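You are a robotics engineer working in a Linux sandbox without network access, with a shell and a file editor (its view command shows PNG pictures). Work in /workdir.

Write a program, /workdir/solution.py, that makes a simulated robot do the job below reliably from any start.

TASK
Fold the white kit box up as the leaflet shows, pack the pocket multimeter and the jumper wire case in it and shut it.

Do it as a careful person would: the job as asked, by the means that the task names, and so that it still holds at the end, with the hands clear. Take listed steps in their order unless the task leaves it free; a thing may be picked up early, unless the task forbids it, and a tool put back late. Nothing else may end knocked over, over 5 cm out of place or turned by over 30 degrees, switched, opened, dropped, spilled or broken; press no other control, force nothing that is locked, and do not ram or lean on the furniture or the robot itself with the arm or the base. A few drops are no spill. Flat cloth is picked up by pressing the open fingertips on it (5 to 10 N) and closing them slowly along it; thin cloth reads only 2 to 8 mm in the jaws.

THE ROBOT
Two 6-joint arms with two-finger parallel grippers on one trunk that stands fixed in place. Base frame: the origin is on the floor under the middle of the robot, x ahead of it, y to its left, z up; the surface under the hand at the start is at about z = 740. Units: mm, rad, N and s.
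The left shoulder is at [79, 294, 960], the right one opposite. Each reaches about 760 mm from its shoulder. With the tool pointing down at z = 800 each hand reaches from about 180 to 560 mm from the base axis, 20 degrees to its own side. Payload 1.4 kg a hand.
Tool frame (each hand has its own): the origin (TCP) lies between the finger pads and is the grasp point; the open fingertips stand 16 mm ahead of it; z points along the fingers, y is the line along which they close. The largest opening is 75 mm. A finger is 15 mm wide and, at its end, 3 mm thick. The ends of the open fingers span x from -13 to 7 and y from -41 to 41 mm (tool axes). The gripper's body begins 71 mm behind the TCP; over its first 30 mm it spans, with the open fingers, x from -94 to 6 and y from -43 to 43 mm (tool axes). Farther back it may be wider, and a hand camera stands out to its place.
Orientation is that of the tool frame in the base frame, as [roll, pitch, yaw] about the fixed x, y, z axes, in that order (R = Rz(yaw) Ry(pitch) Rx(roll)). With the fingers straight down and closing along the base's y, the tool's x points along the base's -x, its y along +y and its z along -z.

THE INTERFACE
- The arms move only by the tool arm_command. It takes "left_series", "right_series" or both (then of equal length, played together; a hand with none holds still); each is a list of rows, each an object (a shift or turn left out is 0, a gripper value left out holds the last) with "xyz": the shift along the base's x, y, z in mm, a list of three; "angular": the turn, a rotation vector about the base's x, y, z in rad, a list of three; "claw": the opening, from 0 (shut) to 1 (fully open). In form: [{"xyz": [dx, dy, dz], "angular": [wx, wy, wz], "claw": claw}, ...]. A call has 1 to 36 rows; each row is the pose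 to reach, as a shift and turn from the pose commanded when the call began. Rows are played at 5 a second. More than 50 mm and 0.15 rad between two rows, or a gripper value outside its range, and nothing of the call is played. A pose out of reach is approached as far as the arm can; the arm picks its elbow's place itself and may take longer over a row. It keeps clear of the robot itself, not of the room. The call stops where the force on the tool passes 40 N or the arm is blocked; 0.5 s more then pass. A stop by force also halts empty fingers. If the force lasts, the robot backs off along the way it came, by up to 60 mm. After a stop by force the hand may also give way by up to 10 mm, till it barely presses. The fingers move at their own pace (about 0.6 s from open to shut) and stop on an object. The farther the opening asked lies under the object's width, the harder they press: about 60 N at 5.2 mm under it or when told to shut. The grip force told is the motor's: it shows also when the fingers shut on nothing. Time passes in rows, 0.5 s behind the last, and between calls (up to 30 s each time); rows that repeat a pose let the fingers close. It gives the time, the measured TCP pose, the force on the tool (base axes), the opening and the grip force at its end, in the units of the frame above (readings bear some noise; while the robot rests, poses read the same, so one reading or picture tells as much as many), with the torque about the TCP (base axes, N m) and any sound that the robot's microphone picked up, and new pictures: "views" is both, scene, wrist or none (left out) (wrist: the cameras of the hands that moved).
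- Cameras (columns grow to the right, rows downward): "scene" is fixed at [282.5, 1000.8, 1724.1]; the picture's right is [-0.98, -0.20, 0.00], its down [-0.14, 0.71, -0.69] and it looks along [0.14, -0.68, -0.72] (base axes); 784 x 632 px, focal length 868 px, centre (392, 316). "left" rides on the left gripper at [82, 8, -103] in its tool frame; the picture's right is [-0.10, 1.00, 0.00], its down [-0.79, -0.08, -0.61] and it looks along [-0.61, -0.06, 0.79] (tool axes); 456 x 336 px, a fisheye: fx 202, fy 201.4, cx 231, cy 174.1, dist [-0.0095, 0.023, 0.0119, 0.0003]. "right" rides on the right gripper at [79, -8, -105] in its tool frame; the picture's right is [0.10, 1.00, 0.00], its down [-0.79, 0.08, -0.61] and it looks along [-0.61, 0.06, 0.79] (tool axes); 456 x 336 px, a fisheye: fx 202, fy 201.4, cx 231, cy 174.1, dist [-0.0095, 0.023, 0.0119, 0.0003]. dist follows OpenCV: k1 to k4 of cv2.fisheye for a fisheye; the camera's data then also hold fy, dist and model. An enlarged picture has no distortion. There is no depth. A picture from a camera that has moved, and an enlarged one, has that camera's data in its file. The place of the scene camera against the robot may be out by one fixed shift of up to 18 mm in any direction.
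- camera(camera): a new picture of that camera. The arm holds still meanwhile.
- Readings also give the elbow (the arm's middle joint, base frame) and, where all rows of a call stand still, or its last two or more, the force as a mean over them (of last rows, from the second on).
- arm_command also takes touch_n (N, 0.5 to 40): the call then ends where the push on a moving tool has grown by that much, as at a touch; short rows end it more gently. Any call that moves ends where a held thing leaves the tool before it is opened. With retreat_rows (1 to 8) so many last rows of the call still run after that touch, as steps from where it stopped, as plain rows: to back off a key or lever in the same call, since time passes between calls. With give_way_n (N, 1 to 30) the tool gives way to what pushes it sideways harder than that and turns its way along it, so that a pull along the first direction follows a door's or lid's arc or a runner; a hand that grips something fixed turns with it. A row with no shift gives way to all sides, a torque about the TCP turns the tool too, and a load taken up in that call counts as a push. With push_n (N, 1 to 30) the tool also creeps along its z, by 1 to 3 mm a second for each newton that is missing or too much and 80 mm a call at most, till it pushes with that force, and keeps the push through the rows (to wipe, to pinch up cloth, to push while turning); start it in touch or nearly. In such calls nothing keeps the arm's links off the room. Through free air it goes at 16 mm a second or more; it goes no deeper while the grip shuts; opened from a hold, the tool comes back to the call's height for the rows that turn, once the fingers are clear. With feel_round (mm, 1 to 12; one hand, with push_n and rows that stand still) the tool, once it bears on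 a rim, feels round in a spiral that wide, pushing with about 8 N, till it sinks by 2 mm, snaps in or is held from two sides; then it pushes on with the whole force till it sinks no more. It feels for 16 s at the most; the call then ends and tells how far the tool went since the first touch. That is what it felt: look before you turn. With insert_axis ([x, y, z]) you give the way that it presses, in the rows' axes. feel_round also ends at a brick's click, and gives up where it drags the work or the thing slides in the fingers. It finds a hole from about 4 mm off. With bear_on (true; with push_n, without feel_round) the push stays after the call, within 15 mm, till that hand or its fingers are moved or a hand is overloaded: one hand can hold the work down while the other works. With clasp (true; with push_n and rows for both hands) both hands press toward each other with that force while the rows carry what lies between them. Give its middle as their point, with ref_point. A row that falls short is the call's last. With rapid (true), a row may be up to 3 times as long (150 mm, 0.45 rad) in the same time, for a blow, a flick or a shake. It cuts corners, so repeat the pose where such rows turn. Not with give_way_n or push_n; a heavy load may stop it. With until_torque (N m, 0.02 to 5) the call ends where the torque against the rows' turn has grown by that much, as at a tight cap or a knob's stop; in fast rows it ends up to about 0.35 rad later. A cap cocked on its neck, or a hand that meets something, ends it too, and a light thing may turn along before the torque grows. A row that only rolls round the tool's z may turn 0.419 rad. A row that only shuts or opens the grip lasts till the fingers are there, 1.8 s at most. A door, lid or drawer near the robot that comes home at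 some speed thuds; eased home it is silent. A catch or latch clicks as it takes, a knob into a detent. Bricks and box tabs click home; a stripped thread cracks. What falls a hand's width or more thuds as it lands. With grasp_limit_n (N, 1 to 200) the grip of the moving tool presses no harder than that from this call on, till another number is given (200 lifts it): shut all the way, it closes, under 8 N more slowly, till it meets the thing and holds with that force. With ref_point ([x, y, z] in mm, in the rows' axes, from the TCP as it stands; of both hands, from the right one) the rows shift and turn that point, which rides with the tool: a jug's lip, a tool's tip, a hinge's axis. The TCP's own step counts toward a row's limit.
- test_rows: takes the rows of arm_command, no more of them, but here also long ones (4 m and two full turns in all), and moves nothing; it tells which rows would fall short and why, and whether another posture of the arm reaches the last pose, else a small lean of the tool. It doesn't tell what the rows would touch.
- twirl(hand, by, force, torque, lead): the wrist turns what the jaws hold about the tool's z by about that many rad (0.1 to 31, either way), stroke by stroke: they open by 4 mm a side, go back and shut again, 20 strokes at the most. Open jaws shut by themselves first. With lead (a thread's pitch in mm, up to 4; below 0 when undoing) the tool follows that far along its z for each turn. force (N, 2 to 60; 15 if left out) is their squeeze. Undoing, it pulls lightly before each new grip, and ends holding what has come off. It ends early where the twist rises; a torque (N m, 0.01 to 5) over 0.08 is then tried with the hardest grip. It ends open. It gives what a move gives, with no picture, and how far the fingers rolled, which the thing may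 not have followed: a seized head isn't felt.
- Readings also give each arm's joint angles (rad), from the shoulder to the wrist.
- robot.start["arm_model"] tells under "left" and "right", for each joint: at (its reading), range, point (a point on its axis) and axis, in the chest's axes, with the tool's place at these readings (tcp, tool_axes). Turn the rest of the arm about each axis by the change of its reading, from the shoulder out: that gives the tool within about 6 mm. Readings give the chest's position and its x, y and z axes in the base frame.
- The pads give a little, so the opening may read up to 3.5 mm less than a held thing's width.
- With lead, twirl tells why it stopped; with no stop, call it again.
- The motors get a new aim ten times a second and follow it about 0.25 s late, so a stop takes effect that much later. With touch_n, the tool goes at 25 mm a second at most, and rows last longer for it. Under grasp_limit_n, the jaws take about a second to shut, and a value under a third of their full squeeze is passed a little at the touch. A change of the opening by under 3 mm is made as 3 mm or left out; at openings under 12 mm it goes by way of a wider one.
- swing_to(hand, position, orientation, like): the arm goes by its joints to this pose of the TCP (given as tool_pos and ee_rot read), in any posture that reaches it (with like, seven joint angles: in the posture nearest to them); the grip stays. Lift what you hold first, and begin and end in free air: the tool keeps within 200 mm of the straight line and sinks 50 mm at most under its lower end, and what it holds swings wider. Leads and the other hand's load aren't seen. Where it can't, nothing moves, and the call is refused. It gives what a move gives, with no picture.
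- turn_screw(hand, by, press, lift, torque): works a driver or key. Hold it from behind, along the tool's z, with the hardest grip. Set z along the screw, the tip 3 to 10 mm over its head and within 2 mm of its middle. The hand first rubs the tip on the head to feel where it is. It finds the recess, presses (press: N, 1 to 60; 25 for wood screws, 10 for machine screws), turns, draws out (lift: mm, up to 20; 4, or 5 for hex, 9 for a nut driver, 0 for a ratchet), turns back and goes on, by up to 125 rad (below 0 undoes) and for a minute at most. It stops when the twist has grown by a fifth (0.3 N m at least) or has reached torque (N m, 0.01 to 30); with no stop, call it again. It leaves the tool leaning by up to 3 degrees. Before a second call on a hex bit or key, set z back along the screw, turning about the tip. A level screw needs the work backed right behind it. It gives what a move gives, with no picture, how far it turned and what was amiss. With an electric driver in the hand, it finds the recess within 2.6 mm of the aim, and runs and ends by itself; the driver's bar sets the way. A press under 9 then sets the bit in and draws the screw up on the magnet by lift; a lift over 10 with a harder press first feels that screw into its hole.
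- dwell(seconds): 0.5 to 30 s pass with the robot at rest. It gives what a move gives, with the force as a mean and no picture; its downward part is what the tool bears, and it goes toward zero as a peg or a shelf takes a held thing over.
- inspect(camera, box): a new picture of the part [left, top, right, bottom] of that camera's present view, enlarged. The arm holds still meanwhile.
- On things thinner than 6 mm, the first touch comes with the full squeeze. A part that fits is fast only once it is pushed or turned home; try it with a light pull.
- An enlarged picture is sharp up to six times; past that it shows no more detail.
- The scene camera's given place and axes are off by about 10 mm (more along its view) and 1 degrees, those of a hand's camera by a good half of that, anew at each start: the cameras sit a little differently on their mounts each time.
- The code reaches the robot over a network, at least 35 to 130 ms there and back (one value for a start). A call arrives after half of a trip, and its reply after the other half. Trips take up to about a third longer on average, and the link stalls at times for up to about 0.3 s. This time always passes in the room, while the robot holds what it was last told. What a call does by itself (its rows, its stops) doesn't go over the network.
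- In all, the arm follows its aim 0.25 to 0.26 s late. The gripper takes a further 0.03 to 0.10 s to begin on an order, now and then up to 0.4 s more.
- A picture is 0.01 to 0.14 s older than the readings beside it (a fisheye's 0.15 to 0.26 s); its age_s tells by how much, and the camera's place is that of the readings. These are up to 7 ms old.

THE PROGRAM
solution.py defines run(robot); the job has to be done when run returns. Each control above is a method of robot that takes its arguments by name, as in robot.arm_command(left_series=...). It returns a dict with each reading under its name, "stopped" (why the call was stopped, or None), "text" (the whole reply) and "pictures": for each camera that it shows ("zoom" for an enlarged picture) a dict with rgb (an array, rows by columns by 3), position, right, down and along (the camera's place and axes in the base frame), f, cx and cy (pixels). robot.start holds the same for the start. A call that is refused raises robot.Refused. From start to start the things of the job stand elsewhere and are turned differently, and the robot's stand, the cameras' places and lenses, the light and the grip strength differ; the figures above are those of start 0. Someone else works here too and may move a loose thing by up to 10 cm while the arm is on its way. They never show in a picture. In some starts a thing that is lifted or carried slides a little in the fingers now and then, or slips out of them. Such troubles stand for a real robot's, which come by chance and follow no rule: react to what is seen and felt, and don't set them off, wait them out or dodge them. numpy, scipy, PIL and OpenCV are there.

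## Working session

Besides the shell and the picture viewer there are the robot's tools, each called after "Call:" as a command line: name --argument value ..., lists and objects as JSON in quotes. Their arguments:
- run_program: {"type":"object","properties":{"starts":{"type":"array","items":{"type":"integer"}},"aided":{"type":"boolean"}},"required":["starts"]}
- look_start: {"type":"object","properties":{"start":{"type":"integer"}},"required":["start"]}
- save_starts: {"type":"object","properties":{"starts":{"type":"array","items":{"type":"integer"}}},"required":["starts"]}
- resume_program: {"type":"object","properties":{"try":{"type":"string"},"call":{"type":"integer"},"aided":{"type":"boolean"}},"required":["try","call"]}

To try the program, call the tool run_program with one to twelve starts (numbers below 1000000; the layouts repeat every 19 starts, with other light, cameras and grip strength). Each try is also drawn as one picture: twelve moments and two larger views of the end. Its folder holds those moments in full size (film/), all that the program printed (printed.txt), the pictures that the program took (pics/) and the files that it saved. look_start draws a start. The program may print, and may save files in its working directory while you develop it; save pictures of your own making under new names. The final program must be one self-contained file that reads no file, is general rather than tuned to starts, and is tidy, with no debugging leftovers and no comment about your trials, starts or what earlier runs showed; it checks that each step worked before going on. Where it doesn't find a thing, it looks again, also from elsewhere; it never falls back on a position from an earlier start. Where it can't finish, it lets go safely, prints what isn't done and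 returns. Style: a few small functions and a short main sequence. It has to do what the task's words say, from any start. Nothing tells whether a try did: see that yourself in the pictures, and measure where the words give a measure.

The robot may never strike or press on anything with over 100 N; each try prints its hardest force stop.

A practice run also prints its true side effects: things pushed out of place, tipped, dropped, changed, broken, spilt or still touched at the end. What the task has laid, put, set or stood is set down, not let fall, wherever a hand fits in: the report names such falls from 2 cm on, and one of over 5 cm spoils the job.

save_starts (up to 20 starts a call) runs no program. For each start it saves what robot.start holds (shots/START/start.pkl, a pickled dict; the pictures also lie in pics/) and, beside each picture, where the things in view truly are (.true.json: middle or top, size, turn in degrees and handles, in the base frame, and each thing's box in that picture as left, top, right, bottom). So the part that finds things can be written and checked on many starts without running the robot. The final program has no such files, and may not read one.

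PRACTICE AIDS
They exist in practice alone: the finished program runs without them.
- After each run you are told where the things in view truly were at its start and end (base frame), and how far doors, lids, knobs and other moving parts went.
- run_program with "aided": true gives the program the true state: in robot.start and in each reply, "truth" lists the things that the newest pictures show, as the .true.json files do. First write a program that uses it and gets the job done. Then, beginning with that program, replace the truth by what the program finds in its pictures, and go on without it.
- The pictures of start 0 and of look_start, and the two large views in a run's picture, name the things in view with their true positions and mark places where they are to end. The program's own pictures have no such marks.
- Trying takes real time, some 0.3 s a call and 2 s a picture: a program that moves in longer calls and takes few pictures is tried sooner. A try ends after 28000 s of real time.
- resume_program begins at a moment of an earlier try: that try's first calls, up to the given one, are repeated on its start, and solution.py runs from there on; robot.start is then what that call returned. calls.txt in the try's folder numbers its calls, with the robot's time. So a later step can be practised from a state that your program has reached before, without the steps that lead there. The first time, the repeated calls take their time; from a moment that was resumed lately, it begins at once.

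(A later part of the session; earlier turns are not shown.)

```bash
cd /workdir && cat src/a_geometry.py src/b_motion.py
```

```text
import contextlib
import itertools
import re
from typing import NamedTuple

import cv2
import numpy as np
from scipy.linalg import block_diag
from scipy.optimize import least_squares
from scipy.spatial.distance import cdist
from scipy.spatial.transform import Rotation

X, Y, Z = np.eye(3)
TABLE = 740.0
HANDS = ('left', 'right')


class Failed(Exception):
    """A step did not work."""


class NoRoom(Failed):
    """The arms cannot do a step where the things lie now."""


# ---------------------------------------------------------------- poses

def unit(v):
    return np.asarray(v, float) / np.linalg.norm(v)


def cross(a, b):
    return np.array([a[1] * b[2] - a[2] * b[1], a[2] * b[0] - a[0] * b[2], a[0] * b[1] - a[1] * b[0]])


def rotation(vector):
    return cv2.Rodrigues(np.asarray(vector, float))[0]


def rotvec(matrix):
    return Rotation.from_matrix(matrix).as_rotvec()


def pose(axes=np.eye(3), place=(0, 0, 0)):
    T = np.eye(4)
    T[:3, :3], T[:3, 3] = axes, place
    return T


def inverse(T):
    return pose(T[:3, :3].T, -T[:3, :3].T @ T[:3, 3])


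def apply(T, points):
    return np.asarray(points, float) @ T[:3, :3].T + T[:3, 3]


def shift(*offset):
    return pose(place=offset)


def turn(axis, degrees, about=(0, 0, 0)):
    R = rotation(np.radians(degrees) * np.asarray(axis, float))
    return pose(R, about - R @ about)


def on_table(x, y, yaw):
    return shift(x, y, TABLE) @ turn(Z, yaw)


def heading(T):
    return np.degrees(np.arctan2(T[1, 0], T[0, 0]))


def blend(A, B, share):
    turned = rotation(rotvec(B[:3, :3] @ A[:3, :3].T) * share)
    return pose(turned @ A[:3, :3], A[:3, 3] + (B[:3, 3] - A[:3, 3]) * share)


def ray(degrees):
    return np.array([np.cos(np.radians(degrees)), np.sin(np.radians(degrees)), 0])


def pointing(azimuth, tilt, roll):
    """Tool axes: the fingers point down, with the wrist tilted toward the azimuth."""
    return (turn(ray(azimuth + 90), tilt) @ turn(Z, azimuth + roll) @ turn(Y, 180))[:3, :3]


# ---------------------------------------------------------------- the arms

SIDE = {'left': 1, 'right': -1}
UPPER_ARM, FOREARM, FOREARM_BEND, WRIST_LINK, HAND_LENGTH, HAND_OFFSET = 264.0, 252.2, 0.2402, 74.1, 166.0, 44.5
JOINT_RANGE = np.array([[-2.58, 3.01], [-1.53, 2.05], [0.45, 3.05], [-1.535, 1.535], [0.04, 3.10], [-2.05, 2.05]])
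JOINT_STIFFNESS = np.array([70, 70, 70, 10, 10, 10]) * 1e3  # N mm per rad
TIP = np.array([-1.5, 0, 16])  # between the fingertips, in the tool frame
WIDEST = 75.0
FIRM = 55  # a limit on the squeeze that lets the gripper use its whole strength, in N


def shoulder(hand):
    return np.array([60, 300 * SIDE[hand], 960.0])


def joints_for(hand, T):
    """Joint angles for a tool pose. The elbow is stretched, and so out of its range, where the pose is too far."""
    x, z = T[:3, 0], T[:3, 2]
    wrist = T[:3, 3] - HAND_LENGTH * z - HAND_OFFSET * x - shoulder(hand)
    outward = unit(wrist * (1, 1, 0))
    across = cross(Z, outward)
    link = unit(z - (z @ across) * across)
    fore = wrist - WRIST_LINK * link
    reach, height = fore @ outward - 20, fore[2]
    cosine = (reach ** 2 + height ** 2 - UPPER_ARM ** 2 - FOREARM ** 2) / (2 * UPPER_ARM * FOREARM)
    elbow = np.arccos(np.clip(cosine, -1, 1))
    lift = np.arctan2(reach, height) - np.arctan2(FOREARM * np.sin(elbow), UPPER_ARM + FOREARM * np.cos(elbow))
    pitch = np.arctan2(link @ outward, link[2]) % (2 * np.pi)
    x0 = cross(across, link)
    return np.array([-SIDE[hand] * np.arctan2(outward[1], outward[0]), lift, elbow + FOREARM_BEND,
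                     pitch - lift - elbow - FOREARM_BEND, np.pi / 2 + SIDE[hand] * np.arcsin(z @ across),
                     -SIDE[hand] * np.arctan2(x @ cross(z, x0), x @ x0)])


def chain(hand, q):
    """The tool pose at these joint angles, with the joints' axes and a point on each."""
    side = SIDE[hand]
    outward = np.array([np.cos(q[0]), -side * np.sin(q[0]), 0])
    across = cross(Z, outward)
    upper, fore, link = (outward * np.sin(a) + Z * np.cos(a) for a in (q[1], q[1] + q[2] - FOREARM_BEND, q[1:4].sum()))
    points = shoulder(hand) + np.cumsum(
        [0 * Z, 20 * outward, UPPER_ARM * upper, FOREARM * fore, WRIST_LINK * link, 0 * Z], 0)
    z = link * np.sin(q[4]) - side * across * np.cos(q[4])
    x0 = cross(across, link)
    x = x0 * np.cos(q[5]) - side * cross(z, x0) * np.sin(q[5])
    T = pose(np.array([x, cross(z, x), z]).T, points[5] + HAND_LENGTH * z + HAND_OFFSET * x)
    return T, np.array([-side * Z, across, across, across, -side * x0, -side * z]), points


def footing(hand, errors):
    """How an arm's foot is displaced. Its errors are six joint angles, a shift and two tilts."""
    return shift(*shoulder(hand) + errors[6:9]) @ pose(rotation([*errors[9:], 0])) @ shift(*-shoulder(hand))


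def true_pose(hand, reading, errors):
    return footing(hand, errors) @ chain(hand, joints_for(hand, reading) + errors[:6])[0]


FINGER_BALLS = np.array([(x, radius, z, radius) for z, radius, xs in (
    (14.4, 1.6, (-7, -1.5, 4)), (6, 2.6, (-11, -4, 3)), (-3, 3.6, (-16, -7, 2.5)), (-14, 4.8, (-23, -11, 1)),
    (-27, 6.2, (-32, -16, 0)), (-42, 8, (-50, -25, -2)), (-58, 11, (-85, -65, -45, -25, -4))) for x in xs])
HAND_BALLS = np.array([(x, y, -80, 10) for x in (-85, -58, -31, -4) for y in (-34, 0, 34)]
                      + [(-44.5, 0, z, 31) for z in (-112, -140, -170)] + [(-82, 0, -100, 15), (92, 0, -115, 20)]
                      + [(x, 0, -115, 10) for x in (0, 25, 50)])
FINGERTIP_BALLS = 24  # so many of the first balls are the part of the fingers that works on things
GRIPPER_BALLS = 2 * len(FINGER_BALLS) + len(HAND_BALLS)


def arm_fingers(width):
    finger = FINGER_BALLS + (0, width / 2, 0, 0)
    return np.hstack([finger, finger * (1, -1, 1, 1)]).reshape(-1, 4)


def arm_balls(hand, q, width):
    """The arm as balls (x, y, z, radius), from the fingertips to the shoulder."""
    T, axes, points = chain(hand, q)
    balls = np.vstack([arm_fingers(width), HAND_BALLS])
    balls[:, :3] = apply(T, balls[:, :3])
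    motor = SIDE[hand] * axes[4]
    links = [(*points[4] + 42 * motor, 33), (*points[4] + 65 * motor, 33),
             (*(points[3] + points[4]) / 2 + 38 * motor, 30), (*points[3], 40), (*points[2], 50)]
    links += [(*points[3] + (points[2] - points[3]) * s, 36) for s in (0.16, 0.32, 0.48, 0.64, 0.8)]
    links += [(*points[2] + (points[1] - points[2]) * s, 38) for s in (0.2, 0.4, 0.6)]
    return np.vstack([balls, links])


class Block(NamedTuple):
    name: str
    frame: np.ndarray
    low: tuple
    high: tuple

    def gaps(self, balls):
        local = (balls[:, :3] - self.frame[:3, 3]) @ self.frame[:3, :3]
        beyond = np.maximum(self.low - local, local - self.high)
        return np.linalg.norm(np.maximum(beyond, 0), axis=1) + np.minimum(beyond.max(1), 0) - balls[:, 3]

    def grown(self, margin):
        return self._replace(low=np.subtract(self.low, margin), high=np.add(self.high, margin))

    def covers(self, eye, points):
        """Whether the block lies on the lines of sight from the eye through these points."""
        start, ways = apply(inverse(self.frame), eye), (points - eye) @ self.frame[:3, :3] + 1e-9
        a, b = (self.low - start) / ways, (self.high - start) / ways
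        return np.maximum(np.minimum(a, b).max(-1), 0) < np.maximum(a, b).min(-1)


STAND = (Block('beam', pose(), (-110, -430, 790), (140, 430, 880)), Block('pole', pose(), (-90, -40, 0), (-10, 40, 1800)))
TABLE_TOP = Block('table', pose(), (0, -2000, 0), (2000, 2000, TABLE))


# ---------------------------------------------------------------- the box
# Its frame lies under the middle of the base: y points to the lid, x to the right side.

CARD = 3.0


def mirrored(outline):
    return [(-x, y) for x, y in outline[::-1]]


def symmetric(half):
    return half + mirrored(half)


class Panel(NamedTuple):
    parent: str
    axis: tuple
    pivot: tuple
    outline: list


SIDE_WALL = [(96.6, -78.2), (143.5, -78.2), (143.5, 78.2), (96.6, 78.2)]
FRONT_EAR = [(98.8, -78.2), (98.8, -137.1), (131.0, -137.1), (141.4, -116.5), (141.4, -78.2)]
BACK_EAR = [(99.5, 78.2), (141.5, 78.2), (141.5, 112.7), (131.2, 132.4), (99.5, 132.4)]
WING = [(91.8, 134.8), (98.3, 136), (106.7, 141.2), (113.6, 149), (122.4, 163.3), (129.9, 178.5), (129.9, 259.9),
        (91.8, 275.3)]
SLOT = [(34.7, -76.8), (70.9, -76.8), (70.9, -72.5), (34.7, -72.5)]
PANELS = {
    'base': Panel(None, None, None, symmetric([(96.6, -81.6), (96.6, 81.6)])),
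    'right side': Panel('base', -Y, (96.6, 0), SIDE_WALL),
    'left side': Panel('base', Y, (-96.6, 0), mirrored(SIDE_WALL)),
    'right front ear': Panel('right side', -X, (96.6, -78.2), FRONT_EAR),
    'left front ear': Panel('left side', -X, (-96.6, -78.2), mirrored(FRONT_EAR)),
    'right back ear': Panel('right side', X, (96.6, 78.2), BACK_EAR),
    'left back ear': Panel('left side', X, (-96.6, 78.2), mirrored(BACK_EAR)),
    'front wall': Panel('base', -X, (0, -81.6), symmetric([(97, -128.5), (97, -81.6)])),
    'wall top': Panel('front wall', -X, (0, -128.5), symmetric([(93, -135.3), (93, -128.5)])),
    'inner wall': Panel('wall top', -X, (0, -135.3), symmetric(
        [(35.5, -179), (37, -182), (69, -182), (70.5, -179), (89.7, -179), (92.8, -135.3)])),
    'back wall': Panel('base', X, (0, 81.6), symmetric([(96.4, 81.6), (96.4, 128.7)])),
    'lid': Panel('back wall', X, (0, 128.7), symmetric([(92.5, 128.7), (92.5, 281.7)])),
    'right lid wing': Panel('lid', -Y, (91.8, 281.7), WING),
    'left lid wing': Panel('lid', Y, (-91.8, 281.7), mirrored(WING)),
    'lid flap': Panel('lid', X, (0, 281.7), symmetric([(86.5, 281.7), (75, 320)])),
}


class Box:
    """Where the box lies and how far each crease is folded, in degrees."""

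    def __init__(self, frame, angles=None):
        self.frame = frame
        self.angles = {**dict.fromkeys(list(PANELS)[1:], 0.0), **(angles or {})}
        self.frames = {'base': frame}
        for name, angle in self.angles.items():
            panel = PANELS[name]
            self.frames[name] = self.frames[panel.parent] @ turn(panel.axis, angle, np.r_[panel.pivot, CARD / 2])

    def folded(self, angles):
        return Box(self.frame, {**self.angles, **angles})

    def crease(self, name):
        """A crease's frame: x runs out along the unfolded panel, y is the way it folds, z is its axis."""
        panel = PANELS[name]
        return self.frames[panel.parent] @ pose(np.array([cross(Z, panel.axis), Z, panel.axis]).T,
                                                (*panel.pivot, CARD / 2))

    def blocks(self, moving=()):
        """The panels as obstacles, but for the moving ones and what hangs on them."""
        left_out, blocks = set(moving), []
        for name, panel in PANELS.items():
            if name in left_out or panel.parent in left_out:
                left_out.add(name)
            else:
                blocks.append(Block(name, self.frames[name], (*np.min(panel.outline, 0), 0),
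                                    (*np.max(panel.outline, 0), CARD)))
        return blocks

    def sweep(self, name, angles):
        """The blocks that a panel and what hangs on it pass through as it is folded to these angles."""
        fixed = {block.name for block in self.blocks([name])}
        return [block for angle in angles for block in self.folded({name: angle}).blocks() if block.name not in fixed]


# ---------------------------------------------------------------- what is believed

ARM_ERRORS = np.r_[np.radians([0, 0.5, 0.4, 0, 0, 0]), 0, 0, -4, np.radians([0, -1.1])]
ARM_DOUBTS = np.r_[np.radians([0.4, 0.6, 0.6, 2.5, 1.5, 3]), 10, 2.5, 3, np.radians([0.25, 0.4])]
JOINT_SLACK = np.radians([0.12, 0.12, 0.12, 0.3, 0.3, 0.3])  # what differs from one posture to the next
ARM_PART, PLACE_PART = {'left': slice(0, 11), 'right': slice(11, 22)}, [22, 23, 24]
CREASE_PART = {name: 25 + k for k, name in enumerate(list(PANELS)[1:])}


def believed_box(values):
    return Box(on_table(*values[PLACE_PART]), {name: values[k] for name, k in CREASE_PART.items()})


class Belief:
    """The arms' errors, the box's place and the creases' angles, as a mean and its covariance."""

    def __init__(self):
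        self.update(np.r_[ARM_ERRORS, ARM_ERRORS, np.zeros(17)],
                    np.diag(np.r_[ARM_DOUBTS, ARM_DOUBTS, np.full(17, 0.2)] ** 2))

    def update(self, mean, spread):
        self.mean, self.spread, self.box = mean, spread, believed_box(mean)

    def errors(self, hand):
        return self.mean[ARM_PART[hand]].copy()

    def reset(self, parts, values, doubts):
        mean, spread = self.mean.copy(), self.spread.copy()
        mean[parts] = values
        spread[parts, :] = spread[:, parts] = 0
        spread[parts, parts] = np.square(doubts)
        self.update(mean, spread)

    def expect(self, angles, doubt=8):
        self.reset([CREASE_PART[name] for name in angles], list(angles.values()), doubt)

    def loosen(self):
        """Allow for the box having slid a little, and for its folds having crept."""
        self.spread += np.diag(np.r_[np.zeros(22), 3, 3, 1, 0.015 * self.mean[25:]] ** 2)


# ---------------------------------------------------------------- moving

class Step(NamedTuple):
    """Where a hand is truly to be, how wide open, and with what force it is to push there."""
    pose: np.ndarray
    width: float
    force: np.ndarray = np.zeros(3)
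    at: np.ndarray = TIP

    def moved(self, offset):
        return self._replace(pose=shift(*offset) @ self.pose)

    def lifted(self, height):
        return Step(shift(0, 0, height) @ self.pose, self.width, at=self.at)

    def back(self, distance):
        return Step(self.pose @ shift(0, 0, -distance), self.width)

    def toward(self, other, share):
        return Step(blend(self.pose, other.pose, share),
                    *(a + (b - a) * share for a, b in zip(self[1:], other[1:])))


def other(hand):
    return HANDS[hand == 'left']


def parked(hand):
    return Step(chain(hand, np.array([-0.6, 0.0, 1.55, 1.3, np.pi / 2, 0]))[0], WIDEST)


def stride(A, B, pace):
    """How many rows it takes from one pose to the next at so many mm a row."""
    angle = np.linalg.norm(rotvec(B[:3, :3] @ A[:3, :3].T))
    return max(np.linalg.norm(B[:3, 3] - A[:3, 3]), 310 * angle) / pace


def apart(bulk, other_bulk):
    """The room between two arms, the lesser of that in their true and in their commanded postures."""
    pairs = zip(*(b[:, :, FINGERTIP_BALLS:].reshape(2, -1, 4) for b in (bulk, other_bulk)))
    return min((cdist(a[:, :3], b[:, :3]) - a[:, 3:] - b[:, 3]).min() for a, b in pairs) - 8


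class Arm:
    def __init__(self, hand, reply):
        self.hand = hand
        self.errors = ARM_ERRORS
        self.mount = None  # the camera's frame in the tool's
        self.trim = np.zeros(6)  # what is added to the command against the joints' friction
        self.read(reply)
        self.command = self.reading
        self.step = Step(self.pose, WIDEST)

    def read(self, reply):
        turned = Rotation.from_euler('xyz', reply[self.hand + '_ee_rot']).as_matrix()
        self.reading = pose(turned, reply[self.hand + '_tool_pos'])
        self.width, self.joints = reply[self.hand + '_gripper_width'], reply[self.hand + '_joint angles']

    @property
    def pose(self):
        return true_pose(self.hand, self.reading, self.errors)

    def strain(self, step):
        """How far the soft joints give under the step's force, and what share that is of the most they may give."""
        if not step.force.any():
            return np.zeros(6), 0
        T, axes, points = chain(self.hand, joints_for(self.hand, step.pose))
        levers = np.cross(axes, apply(T, step.at) - points)
        give = levers @ step.force / JOINT_STIFFNESS
        share = max(np.linalg.norm(give @ levers) / 142, np.linalg.norm(give @ axes) / 0.41, np.abs(give).max() / 0.26)
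        return give / max(share, 1), share

    def aim(self, step):
        """The joint angles to command so that the arm truly rests at the step's pose under the step's force."""
        q = joints_for(self.hand, inverse(footing(self.hand, self.errors)) @ step.pose)
        return q - self.errors[:6] + self.strain(step)[0]

    def command_for(self, step):
        return chain(self.hand, np.clip(self.aim(step) + self.trim, *(JOINT_RANGE + (0.01, -0.01)).T))[0]

    def postures(self, steps):
        """The joint angles at the steps: as they truly will be, and as they are commanded."""
        return np.array([[joints_for(self.hand, step.pose) for step in steps], [self.aim(step) for step in steps]])

    def bulk(self, steps, postures=None, width=None):
        return np.array([[arm_balls(self.hand, q, width or step.width) for q, step in zip(angles, steps)]
                         for angles in (self.postures(steps) if postures is None else postures)])


class Rig:
    """The robot's two arms and what they must keep clear of."""

    def __init__(self, robot):
        self.robot = robot
        self.arms = {hand: Arm(hand, robot.start) for hand in HANDS}
        self.belief = Belief()
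        self.things = {}  # blocks, by name
        self.faces = {}  # the patterns on the items' tops
        self.astray = set()  # the items that have to be looked for
        self.table = None  # the corners of its top
        self.worker = 'left'  # the hand that last came to the box
        self.clicks = 0

    @property
    def box(self):
        return self.belief.box

    def note(self, reply):
        for arm in self.arms.values():
            arm.read(reply)
        self.clicks += ''.join(re.findall('heard.*', reply['text'])).count('click')
        debug_reply(self, reply)
        return reply

    def wait(self, seconds):
        self.note(self.robot.dwell(seconds=seconds))

    def play(self, hand, steps, pace=10, rest=0, squeeze=None):
        """Lead a hand through the steps at so many mm a row. Returns what a stop has left of them."""
        arm, rows = self.arms[hand], []
        last, command = arm.step, arm.command
        for step in steps:
            count = int(max(stride(last.pose, step.pose, pace), stride(command, arm.command_for(step), pace))) + 1
            for i in range(count):
                between = last.toward(step, (i + 1) / count)
                aim = arm.command_for(between)
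                parts = int(stride(command, aim, 45)) + 1
                rows += [(blend(command, aim, (k + 1) / parts), between) for k in range(parts)]
                command = aim
            last = step
        rows += rows[-1:] * rest
        options = {'grasp_limit_n': squeeze} if squeeze else {}
        for first in range(0, len(rows), 36):
            part = rows[first:first + 36]
            series = [{'xyz': (T[:3, 3] - arm.command[:3, 3]).tolist(),
                       'angular': rotvec(T[:3, :3] @ arm.command[:3, :3].T).tolist(),
                       'claw': float(np.clip(step.width / WIDEST, 0, 1))} for T, step in part]
            reply = self.note(self.robot.arm_command(**{hand + '_series': series}, **options))
            arm.command, arm.step = part[-1]
            if reply['stopped'] or 'out of reach' in reply['text']:
                debug_stop(self, hand, reply, part)
                row = re.search(r'row (\d+)', reply['stopped'] or '')
                left = [step for _, step in rows[first + (min(int(row[1]), len(part)) - 1 if row else 0):]]
                self.anchor(hand)
                arm.step = Step(arm.pose, left[0].width)
                return left
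        return []

    def anchor(self, hand):
        """After a stop the commanded pose is not known. Command the pose that is read."""
        arm = self.arms[hand]
        arm.command, arm.trim = arm.reading, np.zeros(6)
        with contextlib.suppress(self.robot.Refused):
            self.note(self.robot.swing_to(
                hand=hand, position=arm.reading[:3, 3].tolist(), like=list(arm.joints),
                orientation=Rotation.from_matrix(arm.reading[:3, :3]).as_euler('xyz').tolist()))

    def move(self, hand, steps, **options):
        """As play, but it takes the way up again after a stop, with less force."""
        for _ in range(4):
            steps = [step._replace(force=0.85 * step.force) for step in self.play(hand, steps, **options)]
            if not steps:
                return
        raise Failed(f'the {hand} hand is held up')

    def settle(self, hand, within=1.0):
        """Lead the command on till the hand has truly come to its step."""
        arm = self.arms[hand]
        for _ in range(3):
            if stride(arm.pose, arm.step.pose, within) < 1:
                break
            arm.trim = np.clip(arm.trim + joints_for(hand, arm.step.pose) - joints_for(hand, arm.pose), -0.15, 0.15)
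            self.move(hand, [arm.step], pace=20, rest=1)

    def grip(self, hand, width, squeeze=FIRM):
        self.move(hand, [self.arms[hand].step._replace(width=width)], rest=2, squeeze=squeeze)
        return self.arms[hand].width

    def clearance(self, hand, steps, box=None, moving=(), working=True, mate=None, but=(), also=()):
        """The least room, in mm, that the arm has at these steps from its joints' ends and from all around."""
        arm, rest = self.arms[hand], self.arms[other(hand)]
        postures = arm.postures(steps)
        angles = postures.reshape(-1, 6)
        room = {'joints': 150 * np.minimum(angles - JOINT_RANGE[:, 0], JOINT_RANGE[:, 1] - angles).min()}
        room['strain'] = np.interp(max(arm.strain(step)[1] for step in steps), (0.9, 1.1, 1.45, 2), (25, 6, 0, -30))
        if min(room.values()) > -10:
            both = arm.bulk(steps, postures)
            room['arm'] = apart(both, rest.bulk([rest.step]) if mate is None else mate)
            wide = arm.bulk(steps, postures, WIDEST).reshape(-1, 4)
            room['stand'] = min(block.gaps(wide).min() - 20 for block in STAND)
            bulk = both[0, :, FINGERTIP_BALLS if working else 0:].reshape(-1, 4)
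            for block in [TABLE_TOP, *(box or self.box).blocks(moving), *also]:
                room[block.name] = min(2 * block.gaps(bulk).min(), room.get(block.name, np.inf))
            for name, block in self.things.items():
                if name not in but:
                    room[name] = block.gaps(both[0].reshape(-1, 4)).min() - 8
        self.tightest = min(room, key=room.get)
        return room[self.tightest]

    def alone(self, hand, steps, **options):
        """The clearance with the other arm parked."""
        return self.clearance(hand, steps, mate=self.arms[other(hand)].bulk([parked(other(hand))]), **options)

    def let_go(self, hand):
        """If a hand is pressing on something, lift it off."""
        step = self.arms[hand].step
        if step.force.any():
            self.give_way(other(hand), [step.lifted(60)])
            self.move(hand, [step.lifted(0), step.lifted(60)], pace=20)

    def give_way(self, hand, steps):
        """Park a hand if it is idle and in the way of the other one's steps. Returns whether it was."""
        in_way = self.idle(hand) and apart(self.arms[other(hand)].bulk(steps), self.arms[hand].bulk([self.arms[hand].step])) < 12
        if in_way:
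            self.move(hand, self.way_to(hand, parked(hand))[0], pace=42)
        return in_way

    def way_to(self, hand, goal):
        """The lowest way through free air that has room enough, or else the one with the most, and that room."""
        start = self.arms[hand].step
        ends = min(self.clearance(hand, [start, goal], working=False), 16)
        home, best = joints_for(hand, parked(hand).pose), (None, -np.inf)
        for lift, homeward in sorted(itertools.product((0, 50, 100, 150), (0, 0.3, 0.6, 1)), key=lambda w: w[0] + 200 * w[1]):
            a, b = (joints_for(hand, step.moved(lift * Z).pose) for step in (start, goal))
            middle = (a + b) / 2 * (1 - homeward) + home * homeward
            arc = [*np.linspace(a, middle, 6, endpoint=False), *np.linspace(middle, b, 7)]
            way = [Step(chain(hand, q)[0], goal.width) for q in arc]
            way = [start.moved(lift / 2 * Z)] + way + [goal.moved(lift / 2 * Z), goal]
            best = max(best, (way, self.clearance(hand, way, working=False)), key=lambda pair: pair[1])
            if best[1] > ends - 2:
                break
        return thinned([start] + best[0], 40), best[1]

    def travel(self, hand, goal):
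        """Bring a hand to a step through free air."""
        self.let_go(hand)
        arm = self.arms[hand]
        arm.trim, arm.errors = np.zeros(6), self.belief.errors(hand)
        way, room = self.way_to(hand, goal)
        if self.give_way(other(hand), way):
            way, room = self.way_to(hand, goal)
        debug_travel(self, hand, way, room)
        self.move(hand, way, pace=42)

    def idle(self, hand):
        return not self.arms[hand].step.force.any()

    def park(self, hand):
        if stride(self.arms[hand].step.pose, parked(hand).pose, 10) > 1:
            self.travel(hand, parked(hand))


def thinned(steps, pace):
    """The steps after the first, without those that lie less than a row apart."""
    kept = steps[:1]
    for step, following in zip(steps[1:], steps[2:]):
        if stride(kept[-1].pose, following.pose, pace) > 1:
            kept.append(step)
    return kept[1:] + steps[-1:]


def best_of(what, options, room_of):
    """The option that leaves the most room, less what it costs. Options are pairs of cost and choice."""
    best = (-np.inf, -np.inf, None)
    for cost, option in sorted(options, key=lambda pair: pair[0]):
        if 20 - cost <= best[0]:
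            break
        room = room_of(option)
        merit = np.interp(room, (-100, -2, 0, 6, 20), (-2000, -1000, -30, 6, 20)) - cost
        if merit > best[0]:
            best = merit, room, option
    debug_plan(what, best[2], room_of)
    if best[1] < -2:
        raise NoRoom(f'no room to {what}')
    return best[2]
```

```bash
cd /workdir && cat lk.sh; for s in 3 4 9 14 17; do echo "== $s"; grep -v '^ ' runs/091_start$s/log.txt | cut -c1-190 | tail -14; done
```

```text
#!/bin/bash
# lk.sh RUN FROM_PATTERN N : details from the last line that matches
awk -v p="$2" '$0~p{n=NR} {a[NR]=$0} END{for(i=n;i<=NR;i++)print a[i]}' runs/$1/log.txt | grep -v "^ plan\|^ look" | sed 's/ e\[[^]]*\]\[[^]]*\]//; s/ t\(\[[^]]*\]\)\? |/ |/; s/rbe=-[0-9]* //; s/lbe=-[0-9]* //; s/\[ /[/g; s/ [0-9]*\/[0-9]*s[0-9]*//g' | cut -c1-${4:-150} | head -$3
== 3
STOP 986.6 row 9 (left hand): the arm was blocked (hand on something outsid [] 9/9 q [ 29  58  88  42  78 -69] dq [ 1  7  5 14 -3  2] gap 146 F [ 2 -1  2]
STOP 1006.3 row 9 (left hand): the arm was blocked (hand on something outsid [] 9/9 q [ 29  58  86  44  77 -69] dq [ 1  6  5 14 -3  2] gap 137 F [ 2 -1  0]
STOP 1025.2 row 9 (left hand): the arm was blocked (hand on something outsid [] 9/9 q [ 29  58  85  44  78 -68] dq [ 1  7  5 14 -3  3] gap 139 F [-2  1  3]
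PRINT Trying again, as the right side lies too low to be taken.
travel left -33.2 joints
[1068.2] #42 bend right side 77/84s1 79/85s1 > 397,50,-8.6 | d-3,2,0.4 
STOP 1095.4 row 9 (left hand): the arm was blocked (hand on something outsid [] 9/9 q [ 29  59  85  43  78 -69] dq [ 1  7  5 13 -3  2] gap 139 F [0 0 4]
STOP 1115.0 row 9 (left hand): the arm was blocked (hand on something outsid [] 9/9 q [ 29  59  85  43  78 -69] dq [ 1  7  5 14 -4  2] gap 146 F [ 2 -1  1]
STOP 1132.1 row 9 (left hand): the arm was blocked (hand on something outsid [] 9/9 q [ 29  59  85  44  77 -69] dq [ 1  7  5 14 -3  2] gap 144 F [0 0 1]
STOP 1151.1 row 9 (left hand): the arm was blocked; the commanded pose is no [] 9/9 q [ 30  58  84  45  78 -69] dq [ 1  6  5 15 -3  2] gap 139 F [ 2 -2  0]
STOP 1169.8 row 9 (left hand): the arm was blocked (hand on something outsid [] 9/9 q [ 29  56  87  43  78 -68] dq [ 1  5  4 14 -3  3] gap 130 F [ 3 -1 -1]
PRINT Trying again, as the card does not lie flat in the jaws.
[1226.2] #45 bend right side 72/81s3 72/82s1 > rs=14 397,47,-9.2 | d-4,1,0.5 
PRINT Stopped, as the right side is not in its place. Not done: folding the box up, packing it, shutting it
== 4
[1625.1] #73 pack jumper wire case 128/161s0 127/160s0 > 383,54,-2.7 | d-1,-2,-0.3 rbe=88 wt=79 l=3
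PRINT Trying again, as the jumper wire case is not where it was.
plan look z[0.0,0.0,-1.0]x[-0.05,-1.0,-0.0] -33.6 joints
[1657.6] #80 pack jumper wire case 128/159s0 130/159s0 > 383,54,-2.7 | d-0,-2,-0.3 rbe=88 wt=79 l=3
PRINT Trying again, as the jumper wire case is not where it was.
plan look z[0.0,0.0,-1.0]x[-0.05,-1.0,-0.0] -33.6 joints
[1690.3] #87 pack jumper wire case 125/156s0 125/157s0 > 383,54,-2.8 | d-0,-2,-0.2 rbe=88 wt=79 l=3
PRINT Trying again, as the jumper wire case is not where it was.
plan look z[0.0,0.0,-1.0]x[-0.05,-1.0,-0.0] -33.6 joints
[1723.0] #94 pack jumper wire case 126/160s0 126/160s0 > 383,54,-2.7 | d-1,-2,-0.3 rbe=88 wt=79 l=3
PRINT Trying again, as the jumper wire case is not where it was.
plan look z[0.0,0.0,-1.0]x[-0.05,-1.0,-0.0] -33.6 joints
[1755.7] #101 pack jumper wire case 127/157s0 128/158s0 > 383,53,-2.6 | d-0,-2,-0.4 rbe=88 wt=79 bw=20 l=3
PRINT Stopped, as the jumper wire case is not in its place. Not done: packing it, shutting it
== 9
PRINT Stopped, as the jumper wire case is not to be seen. Not done: finding the things, folding the box up, packing it, shutting it
== 14
PRINT Trying again, as the left side lies too low to be taken.
[444.7] #30 bend left side 185/193s1 183/193s1 > ls=2 364,75,2.3 | d1,1,0.2 
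STOP 522.1 row 18 (right hand): the force on the tool passed its limit at 4 [] 18/25 q [ 55  75  51  61  75 -40] dq [ -3   8   0 -14   8  -5] gap 95 F [0 2 0]
[586.1] #33 bend left side 204/221s5 205/221s1 > ls=95 lfe=-41 lbe=-41 367,77,2.5 | d0,1,0.2 
[625.8] #35 fold_ear right front ear 162/186s2 162/185s1 > rfe=88 366,75,2.6 | d1,2,-0.1 
[670.7] #37 fold_ear left front ear 157/176s4 158/174s1 > ls=92 lfe=88 369,74,5.4 | d2,3,0.4 rfe=87 lfe=84
[796.9] #40 raise_front front wall 239/250s3 239/252s1 > fw=41 wt=25 iw=3 369,78,5.9 | d2,0,0.0 lfe=86 fw=45 wt=0 iw=23
[1010.9] #44 lock_front front wall 167/189s1 151/161s1 > fw=90 wt=52 iw=53 370,77,5.8 | d1,0,0.1 wt=93 iw=86
[1228.1] #48 lock_front front wall 147/164s5 150/162s1 > 369,75,5.9 | d1,1,0.2 wt=92 iw=87
[1443.9] #52 lock_front front wall 153/163s5 155/161s1 > 370,75,6.3 | d-0,0,-0.0 wt=91 iw=88
[1663.5] #56 lock_front front wall 153/167s5 155/163s1 > 369,72,6.3 | d0,1,0.1 wt=92 iw=88
[1881.1] #60 lock_front front wall 151/164s5 150/160s1 > 369,71,6.4 | d-0,1,0.2 wt=92 iw=88
[2103.3] #64 lock_front front wall 145/166s5 152/163s1 > 368,70,6.7 | d1,0,0.1 wt=93 iw=86
PRINT Stopped, as the front wall is not in its place. Not done: folding the box up, packing it, shutting it
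== 17
[1397.7] #52 bend left lid wing 139/147s2 139/147s0 > llw=82 380,61,0.8 | d8,2,0.2 rbe=87 fw=90
[1443.2] #54 bend left lid wing 142/147s2 145/148s0 > 379,60,0.6 | d8,3,0.4 rbe=87 fw=90
[1490.1] #56 bend left lid wing 140/145s2 143/145s0 > 380,60,0.6 | d7,2,0.3 rbe=87 fw=90
[1607.0] #59 bend_flap lid flap 165/167s1 163/167s1 > lfp=75 379,60,0.5 | d8,2,0.2 rbe=87 fw=90 lfp=127
[1658.8] #61 raise_lid back wall 169/172s1 170/172s1 > bw=22 381,60,0.5 | d7,2,0.2 rbe=87 fw=90
[1702.0] #66 pack pocket multimeter 174/177s1 175/177s1 > 379,60,0.5 | d8,1,0.2 rbe=87 lbe=87 l=1
[1743.2] #71 pack jumper wire case 174/178s1 173/178s0 > 380,60,0.4 | d8,1,0.3 rbe=87 lbe=87 l=1
STOP 1777.4 row 3 (left hand): the force on the tool passed its limit at 40  [] 3/4 q [29 38 99 32 72 27] dq [  4  10   5 -14   4   1] gap 91 F [-2  2  2]
STOP 1782.7 row 2 (left hand): the force on the tool passed its limit at 42  [] 2/3 q [29 39 99 30 71 27] dq [  4  11   5 -18   4   2] gap 97 F [-1  1  2]
STOP 1786.6 row 13 (left hand): the force on the tool passed its limit at 42 [] 13/13 q [29 39 99 28 70 27] dq [  4  11   5 -20   4   2] gap 100 F [0 1 3]
STOP 1790.6 row 13 (left hand): the force on the tool passed its limit at 42 [] 13/13 q [29 39 99 29 70 27] dq [  4  11   4 -21   5   2] gap 100 F [0 0 2]
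STOP 1794.6 row 13 (left hand): the force on the tool passed its limit at 42 [] 13/13 q [29 39 99 29 70 27] dq [  4  11   4 -23   6   1] gap 101 F [0 0 2]
PRINT Trying again, as the left hand is held up.
PRINT Stopped, as the box is not to be seen. Not done: shutting it
```

```bash
cd /workdir && ls runs/091_start14 | head -30; ls runs/091_start14/film; grep -v '^ ' runs/091_start14/log.txt | cut -c1-200 | head -40; grep -n "click" runs/091_start14/log.txt | head
```

```text
calls.txt
film
film.png
fit001.jpg
fit002.jpg
fit003.jpg
fit004.jpg
fit005.jpg
fit006.jpg
fit007.jpg
fit008.jpg
fit009.jpg
fit010.jpg
fit011.jpg
fit012.jpg
fit013.jpg
fit020.jpg
fit026.jpg
fit027.jpg
fit028.jpg
fit029.jpg
fit030.jpg
fit031.jpg
fit032.jpg
fit033.jpg
fit034.jpg
fit035.jpg
fit036.jpg
fit037.jpg
fit038.jpg
00_0s.png
01_65s.png
02_113s.png
03_213s.png
04_329s.png
05_506s.png
06_744s.png
07_919s.png
08_1134s.png
09_1469s.png
10_1809s.png
11_2118s.png
[50.8] #10 survey 198/217s2 200/217s0 124/132s2 139/150s2 128/148s1 139/184s1 119/122s2 112/148s1 172/175s1 69/74s0 127/139s1 > 320,161,22.3 | d3,2,0.2 
[205.1] #13 bend right side 135/146s4 136/146s1 > rs=95 rfe=-39 rbe=-40 314,159,23.0 | d1,1,-0.1 
[251.3] #17 aside jumper wire case  > 314,159,23.0 | d1,1,-0.1 
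STOP 267.3 row 6 (right hand): the held thing left the tool; the commanded  [] 6/16 q [ 28  22 122  35  88 -58] dq [-1  0  0  0  0  4] gap 5 F [-1  1 -1]
PRINT Trying again, as the pocket multimeter slipped out.
[280.6] #21 bend left side 159/166s2 159/167s1 > 311,160,22.9 | d4,-0,-0.0 
[312.7] #25 aside pocket multimeter  > 311,160,22.9 | d4,-0,-0.0 
[340.3] #27 carried 169/179s1 171/179s1 > 361,72,2.3 | d2,3,0.2 
STOP 364.2 row 6 (right hand): the force on the tool passed its limit at 40 [] 6/6 q [ 64  58  86  36  92 -26] dq [ -2   7   4 -10   2  -2] gap 68 F [0 2 0]
STOP 374.6  [' short by 11.0 mm and 0.017 rad)'] 4/5 q [ 67  55  86  41  87 -24] dq [ 0  5  2 -2 -3  1] gap 52 F [ 2  0 12]
STOP 384.7  [' short by 10.0 mm and 0.017 rad)'] 4/5 q [ 67  55  86  41  87 -24] dq [ 0  4  2 -2 -2  0] gap 45 F [ 2  2 12]
STOP 393.7  [' short by 14.0 mm and 0.035 rad)'] 4/4 q [ 67  55  86  41  87 -24] dq [ 0  5  2 -2 -3  1] gap 50 F [ 1  3 14]
plan bend the left side right -40 15 -1 0.2 stand
PRINT Trying again, as the left side lies too low to be taken.
[444.7] #30 bend left side 185/193s1 183/193s1 > ls=2 364,75,2.3 | d1,1,0.2 
STOP 522.1 row 18 (right hand): the force on the tool passed its limit at 4 [] 18/25 q [ 55  75  51  61  75 -40] dq [ -3   8   0 -14   8  -5] gap 95 F [0 2 0]
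[586.1] #33 bend left side 204/221s5 205/221s1 > ls=95 lfe=-41 lbe=-41 367,77,2.5 | d0,1,0.2 
[625.8] #35 fold_ear right front ear 162/186s2 162/185s1 > rfe=88 366,75,2.6 | d1,2,-0.1 
[670.7] #37 fold_ear left front ear 157/176s4 158/174s1 > ls=92 lfe=88 369,74,5.4 | d2,3,0.4 rfe=87 lfe=84
[796.9] #40 raise_front front wall 239/250s3 239/252s1 > fw=41 wt=25 iw=3 369,78,5.9 | d2,0,0.0 lfe=86 fw=45 wt=0 iw=23
[1010.9] #44 lock_front front wall 167/189s1 151/161s1 > fw=90 wt=52 iw=53 370,77,5.8 | d1,0,0.1 wt=93 iw=86
[1228.1] #48 lock_front front wall 147/164s5 150/162s1 > 369,75,5.9 | d1,1,0.2 wt=92 iw=87
[1443.9] #52 lock_front front wall 153/163s5 155/161s1 > 370,75,6.3 | d-0,0,-0.0 wt=91 iw=88
[1663.5] #56 lock_front front wall 153/167s5 155/163s1 > 369,72,6.3 | d0,1,0.1 wt=92 iw=88
[1881.1] #60 lock_front front wall 151/164s5 150/160s1 > 369,71,6.4 | d-0,1,0.2 wt=92 iw=88
[2103.3] #64 lock_front front wall 145/166s5 152/163s1 > 368,70,6.7 | d1,0,0.1 wt=93 iw=86
PRINT Stopped, as the front wall is not in its place. Not done: folding the box up, packing it, shutting it
```

```bash
cd /workdir && awk '/raise_front front wall/{f=1} f{print} /lock_front/{if(f)exit}' runs/091_start14/log.txt | grep -v "^ plan" | sed 's/ e\[[^]]*\]\[[^]]*\]//' | cut -c1-210 | head -70
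```

```text
[796.9] #40 raise_front front wall 239/250s3 239/252s1 > fw=41 wt=25 iw=3 369,78,5.9 | d2,0,0.0 lfe=86 fw=45 wt=0 iw=23
 look 41 124/199s1 370,78,5.7 rs=91 ls=90 rfe=90 lfe=87 rbe=-38 lbe=-41 fw=41 wt=25 iw=3 | d0,1,0.3 fw=45 wt=0 iw=23
 [810.4] over r [ 38.7 -52.9 30. ][ 38.8 -101. 30.1] w48.1 F[3 3 5] t | d1,1,0.3 fw=88 wt=14 iw=120
 [816.4] squeezed r [ 37.2 -74.8 5.1][ 37.2 -83. 5.1] w8.2 F[ 2 2 15] t | d1,1,0.2 fw=91 wt=57 iw=122
 look 42 67/74s1 370,77,5.2 rs=91 ls=89 rfe=90 lfe=87 rbe=-38 lbe=-41 fw=92 wt=61 iw=120 | d1,1,0.7 
 [828.0] propped l [-51.9 -62.4 -2.5][-51.8 -69.8 7.6] w12.5 F[-1 0 18] t | d1,1,0.7 
 look 43 87/88s1 370,78,5.8 rs=93 ls=90 rfe=90 lfe=87 rbe=-38 lbe=-41 fw=92 wt=60 iw=120 | d1,0,0.1 lfe=90 wt=56
 [839.2] push l [-53.1 -62.4 -2.5][-53.1 -69.6 7.5] w12.3 F[ 0 0 19] t | d1,0,0.1 lfe=90 wt=56
 [847.0] press r [ -9. -72.1 43.5][ -9. -72.1 43.5] w0.0 F[ 0 -1 23] t[0 0 0 0 0 0] | d1,0,0.1 wt=70 iw=107
 [848.5] push l [-53.9 -61.9 -2.3][-53.9 -71. 10.3] w15.6 F[ 0 0 19] t | d1,0,0.1 wt=70 iw=108
 [850.1] push l [-54.1 -60.6 -2.5][-54.1 -71.8 13.4] w19.4 F[ 0 1 19] t | d1,0,0.1 wt=70 iw=108
 [851.5] push l [-54. -60.9 -2.3][-54. -69.6 9.8] w15.0 F[ 0 3 19] t | d1,0,0.1 wt=70 iw=108
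 [853.5] push l [-53.8 -58.9 -2.6][-53.7 -72.8 17.4] w24.3 F[-2 3 22] t | d1,1,0.1 wt=84 iw=96
 [855.1] push l [-53.7 -59.8 -2.2][-53.6 -67.4 8.2] w12.9 F[ 0 3 19] t | d1,1,0.1 wt=84 iw=96
 [860.1] seated l [-52.2 -63.1 -2.6][-52.2 -70.7 7.9] w12.9 F[-1 2 19] t | d1,0,0.1 wt=85 iw=96
 [861.6] push l [-52.8 -61.8 -2.5][-52.7 -72.7 12.8] w18.8 F[-1 1 20] t | d1,0,0.1 wt=86 iw=95
 [863.0] push l [-53.1 -62.3 -2.3][-53.1 -69.4 7.7] w12.3 F[ 0 1 18] t | d1,0,0.1 wt=86 iw=94
 [866.3] push l [-53.5 -62.1 -2.1][-53.5 -71.7 11.5] w16.7 F[ 0 0 18] t | d1,0,0.1 wt=84 iw=95
 [874.5] press r [ -9.9 -74.3 39.8][ -9.9 -74.3 39.8] w0.0 F[-1 1 26] t[0 0 0 0 0 0] | d1,0,0.1 wt=90 iw=90
 [875.9] push l [-53.4 -62.2 -2.2][-53.4 -71.9 11.6] w16.9 F[ 1 0 18] t | d1,0,0.1 wt=90 iw=90
 [877.5] push l [-53.5 -62. -2.3][-53.5 -73.1 13.6] w19.4 F[ 0 2 19] t | d1,0,0.2 wt=91 iw=90
 [878.9] push l [-53.4 -62.3 -2.3][-53.3 -70.9 9.7] w14.8 F[ 1 2 19] t | d1,0,0.2 wt=91 iw=89
 [880.5] push l [-53.2 -59.6 -2.3][-53.3 -73.1 17.4] w23.9 F[ 0 2 17] t | d1,0,0.2 wt=92 iw=89
 [882.1] push l [-53. -60.6 -1.9][-52.9 -67.9 8.2] w12.5 F[ 0 3 19] t | d1,0,0.2 wt=92 iw=89
 [887.1] seated l [-52.8 -63.6 -2.7][-52.9 -71. 7.6] w12.7 F[ 1 1 18] t | d1,0,0.2 wt=92 iw=89
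 [888.6] push l [-53.3 -62.1 -2.6][-53.4 -72.9 12.8] w18.8 F[ 1 1 18] t | d1,0,0.2 wt=92 iw=88
 [890.0] push l [-53.3 -62.3 -2.6][-53.4 -69.6 7.5] w12.5 F[-1 0 17] t | d1,0,0.2 wt=92 iw=88
 [893.6] push l [-53.2 -61.8 -2.4][-53.2 -72.8 13.4] w19.2 F[ 0 1 20] t | d1,0,0.1 wt=91 iw=90
 [899.7] press r [ -9.7 -78. 40.7][ -9.7 -78. 40.7] w0.0 F[ 0 -1 27] t[0 0 0 0 0 0] | d1,0,0.1 wt=91 iw=90
 [901.2] push l [-53. -61.8 -2.5][-53.1 -72.9 13.2] w19.2 F[ 0 1 17] t | d1,0,0.1 wt=91 iw=90
 [902.6] push l [-53. -61.8 -2.5][-53.1 -72.9 13.2] w19.2 F[ 0 0 18] t | d1,0,0.1 wt=91 iw=90
 [903.9] push l [-53.2 -62.5 -2.4][-53.3 -70.9 9.5] w14.6 F[ 0 0 17] t | d1,0,0.1 wt=91 iw=90
 [905.5] push l [-53.1 -59.9 -2.6][-53.1 -73.5 16.9] w23.8 F[-1 2 19] t | d1,0,0.1 wt=91 iw=90
 [907.1] push l [-53.2 -60.7 -2. ][-53.1 -67.9 8. ] w12.3 F[ 1 2 19] t | d1,0,0.1 wt=91 iw=89
 [912.2] seated l [-53.5 -63.1 -3.1][-53.6 -70.4 6.8] w12.3 F[ 1 -1 16] t | d1,0,0.1 wt=91 iw=89
 [913.8] push l [-53.2 -61.5 -2.8][-53.4 -72.8 13.2] w19.6 F[ 1 0 17] t | d1,0,0.1 wt=92 iw=89
 [915.5] push l [-52.7 -61.6 -2.3][-52.8 -69.2 8.3] w13.1 F[ 1 -1 17] t | d1,0,0.1 wt=92 iw=89
 [919.1] push l [-53.4 -61.8 -2.4][-53.5 -71.5 11.3] w16.7 F[ 1 0 18] t | d1,0,0.1 wt=90 iw=89
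 [927.4] press r [-10.5 -71.5 35.5][-10.5 -71.5 35.5] w0.0 F[-1 2 28] t[ 0 1 -1 0 0 0] | d1,0,0.1 wt=94 iw=87
 [928.8] push l [-53.2 -61.8 -2.5][-53.3 -71.5 11.2] w16.7 F[ 1 0 18] t | d1,0,0.1 wt=94 iw=87
 [930.3] push l [-52.9 -61.3 -2.4][-53.1 -72.6 13.6] w19.6 F[ 0 0 18] t | d1,0,0.1 wt=95 iw=86
 [931.7] push l [-52.9 -61.8 -2.6][-53. -70.5 9.6] w15.0 F[ 1 0 17] t | d1,0,0.1 wt=95 iw=86
 [933.3] push l [-53. -59.9 -2.5][-53.1 -73.6 17.3] w24.1 F[ 0 1 19] t | d1,0,0.1 wt=95 iw=86
 [934.8] push l [-52.9 -60.6 -2.2][-52.9 -68. 8.1] w12.7 F[ 0 2 18] t | d1,-0,0.1 wt=95 iw=86
 [939.9] seated l [-51.6 -63.5 -2.6][-51.7 -71. 7.7] w12.7 F[ 1 -1 17] t | d0,-0,0.1 wt=95 iw=86
 [941.5] push l [-52.3 -62. -2.4][-52.4 -72.9 12.9] w18.8 F[ 0 0 18] t | d0,-0,0.1 wt=95 iw=86
 [943.0] push l [-52. -62.2 -2.4][-52. -69.5 7.7] w12.5 F[ 0 1 18] t | d0,-0,0.1 wt=95 iw=86
 [946.4] push l [-52.2 -62.2 -2.2][-52.2 -69.5 7.8] w12.3 F[ 0 0 18] t | d0,-0,0.1 wt=93 iw=86
 [953.6] press r [-10.9 -81.7 38.9][-10.9 -81.7 38.9] w0.0 F[ 1 2 28] t[0 0 0 0 0 0] | d0,-0,0.0 wt=93 iw=86
 [955.1] push l [-52.4 -62.5 -2.6][-52.5 -71.9 10.5] w16.1 F[ 0 0 19] t | d0,-0,0.0 wt=93 iw=86
 [956.5] push l [-52.2 -61.7 -2.5][-52.3 -73.1 13.8] w19.9 F[ 0 0 18] t | d0,-0,0.1 wt=94 iw=87
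 [957.9] push l [-52.5 -62.4 -2.5][-52.6 -70.9 9.4] w14.6 F[ 0 1 17] t | d0,-0,0.0 wt=93 iw=87
 [959.5] push l [-52.3 -60.1 -2.7][-52.2 -73.8 16.8] w23.8 F[ 1 1 18] t | d0,-0,0.0 wt=94 iw=87
 [961.0] push l [-52.2 -60.6 -2.3][-52.1 -67.8 7.6] w12.3 F[ 1 1 17] t | d-0,-0,0.1 wt=93 iw=87
 [966.0] seated l [-52.6 -64.7 -2.4][-52.8 -72. 7.5] w12.3 F[ 1 0 17] t | d-0,-0,0.1 wt=94 iw=87
 [967.6] push l [-52.8 -62.5 -2.4][-52.9 -73.7 13.4] w19.4 F[ 1 1 18] t | d-0,-1,0.1 wt=94 iw=87
 [969.1] push l [-52.7 -63.2 -2.3][-52.6 -70.9 8.4] w13.1 F[ 2 2 18] t | d-0,-0,0.1 wt=93 iw=87
 [972.7] push l [-52.9 -62.6 -2.2][-53. -73.5 13.3] w19.0 F[ 2 1 18] t | d-0,-1,0.1 wt=92 iw=89
 [980.9] press r [-10.6 -69.1 39.8][-10.6 -69.1 39.8] w0.0 F[ 0 0 27] t[0 0 0 0 0 0] | d-0,-1,0.1 wt=94 iw=87
 [982.3] push l [-52.8 -62.6 -2.3][-52.9 -73.5 13.2] w19.0 F[ 1 0 18] t | d-0,-1,0.1 wt=94 iw=86
 [983.7] push l [-53. -62.5 -2.4][-53. -73.6 13.5] w19.4 F[ 2 0 18] t | d-0,-1,0.1 wt=94 iw=86
 [985.0] push l [-52.7 -63. -2.5][-52.7 -71.6 9.7] w15.0 F[ 0 1 19] t | d-0,-1,0.1 wt=95 iw=86
 [986.6] push l [-52.3 -60.6 -2.4][-52.2 -74.3 17.2] w23.9 F[ 0 2 18] t | d-0,-1,0.1 wt=95 iw=86
 [988.4] push l [-52.2 -61.2 -2.3][-52.1 -68.6 7.8] w12.5 F[ 1 3 19] t | d-0,-1,0.1 wt=95 iw=86
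 [993.6] seated l [-53.7 -63.5 -2.7][-53.8 -70.8 7.4] w12.5 F[ 1 -1 18] t | d-0,-1,0.1 wt=95 iw=86
 [995.2] push l [-53.6 -62.1 -2.5][-53.9 -72.9 12.6] w18.6 F[ 0 0 18] t | d-0,-1,0.1 wt=95 iw=86
 [996.8] push l [-53.8 -62.8 -2.5][-53.9 -70. 7.4] w12.2 F[ 1 0 19] t | d-0,-1,0.1 wt=95 iw=86
[1010.9] #44 lock_front front wall 167/189s1 151/161s1 > fw=90 wt=52 iw=53 370,77,5.8 | d1,0,0.1 wt=93 iw=86
```

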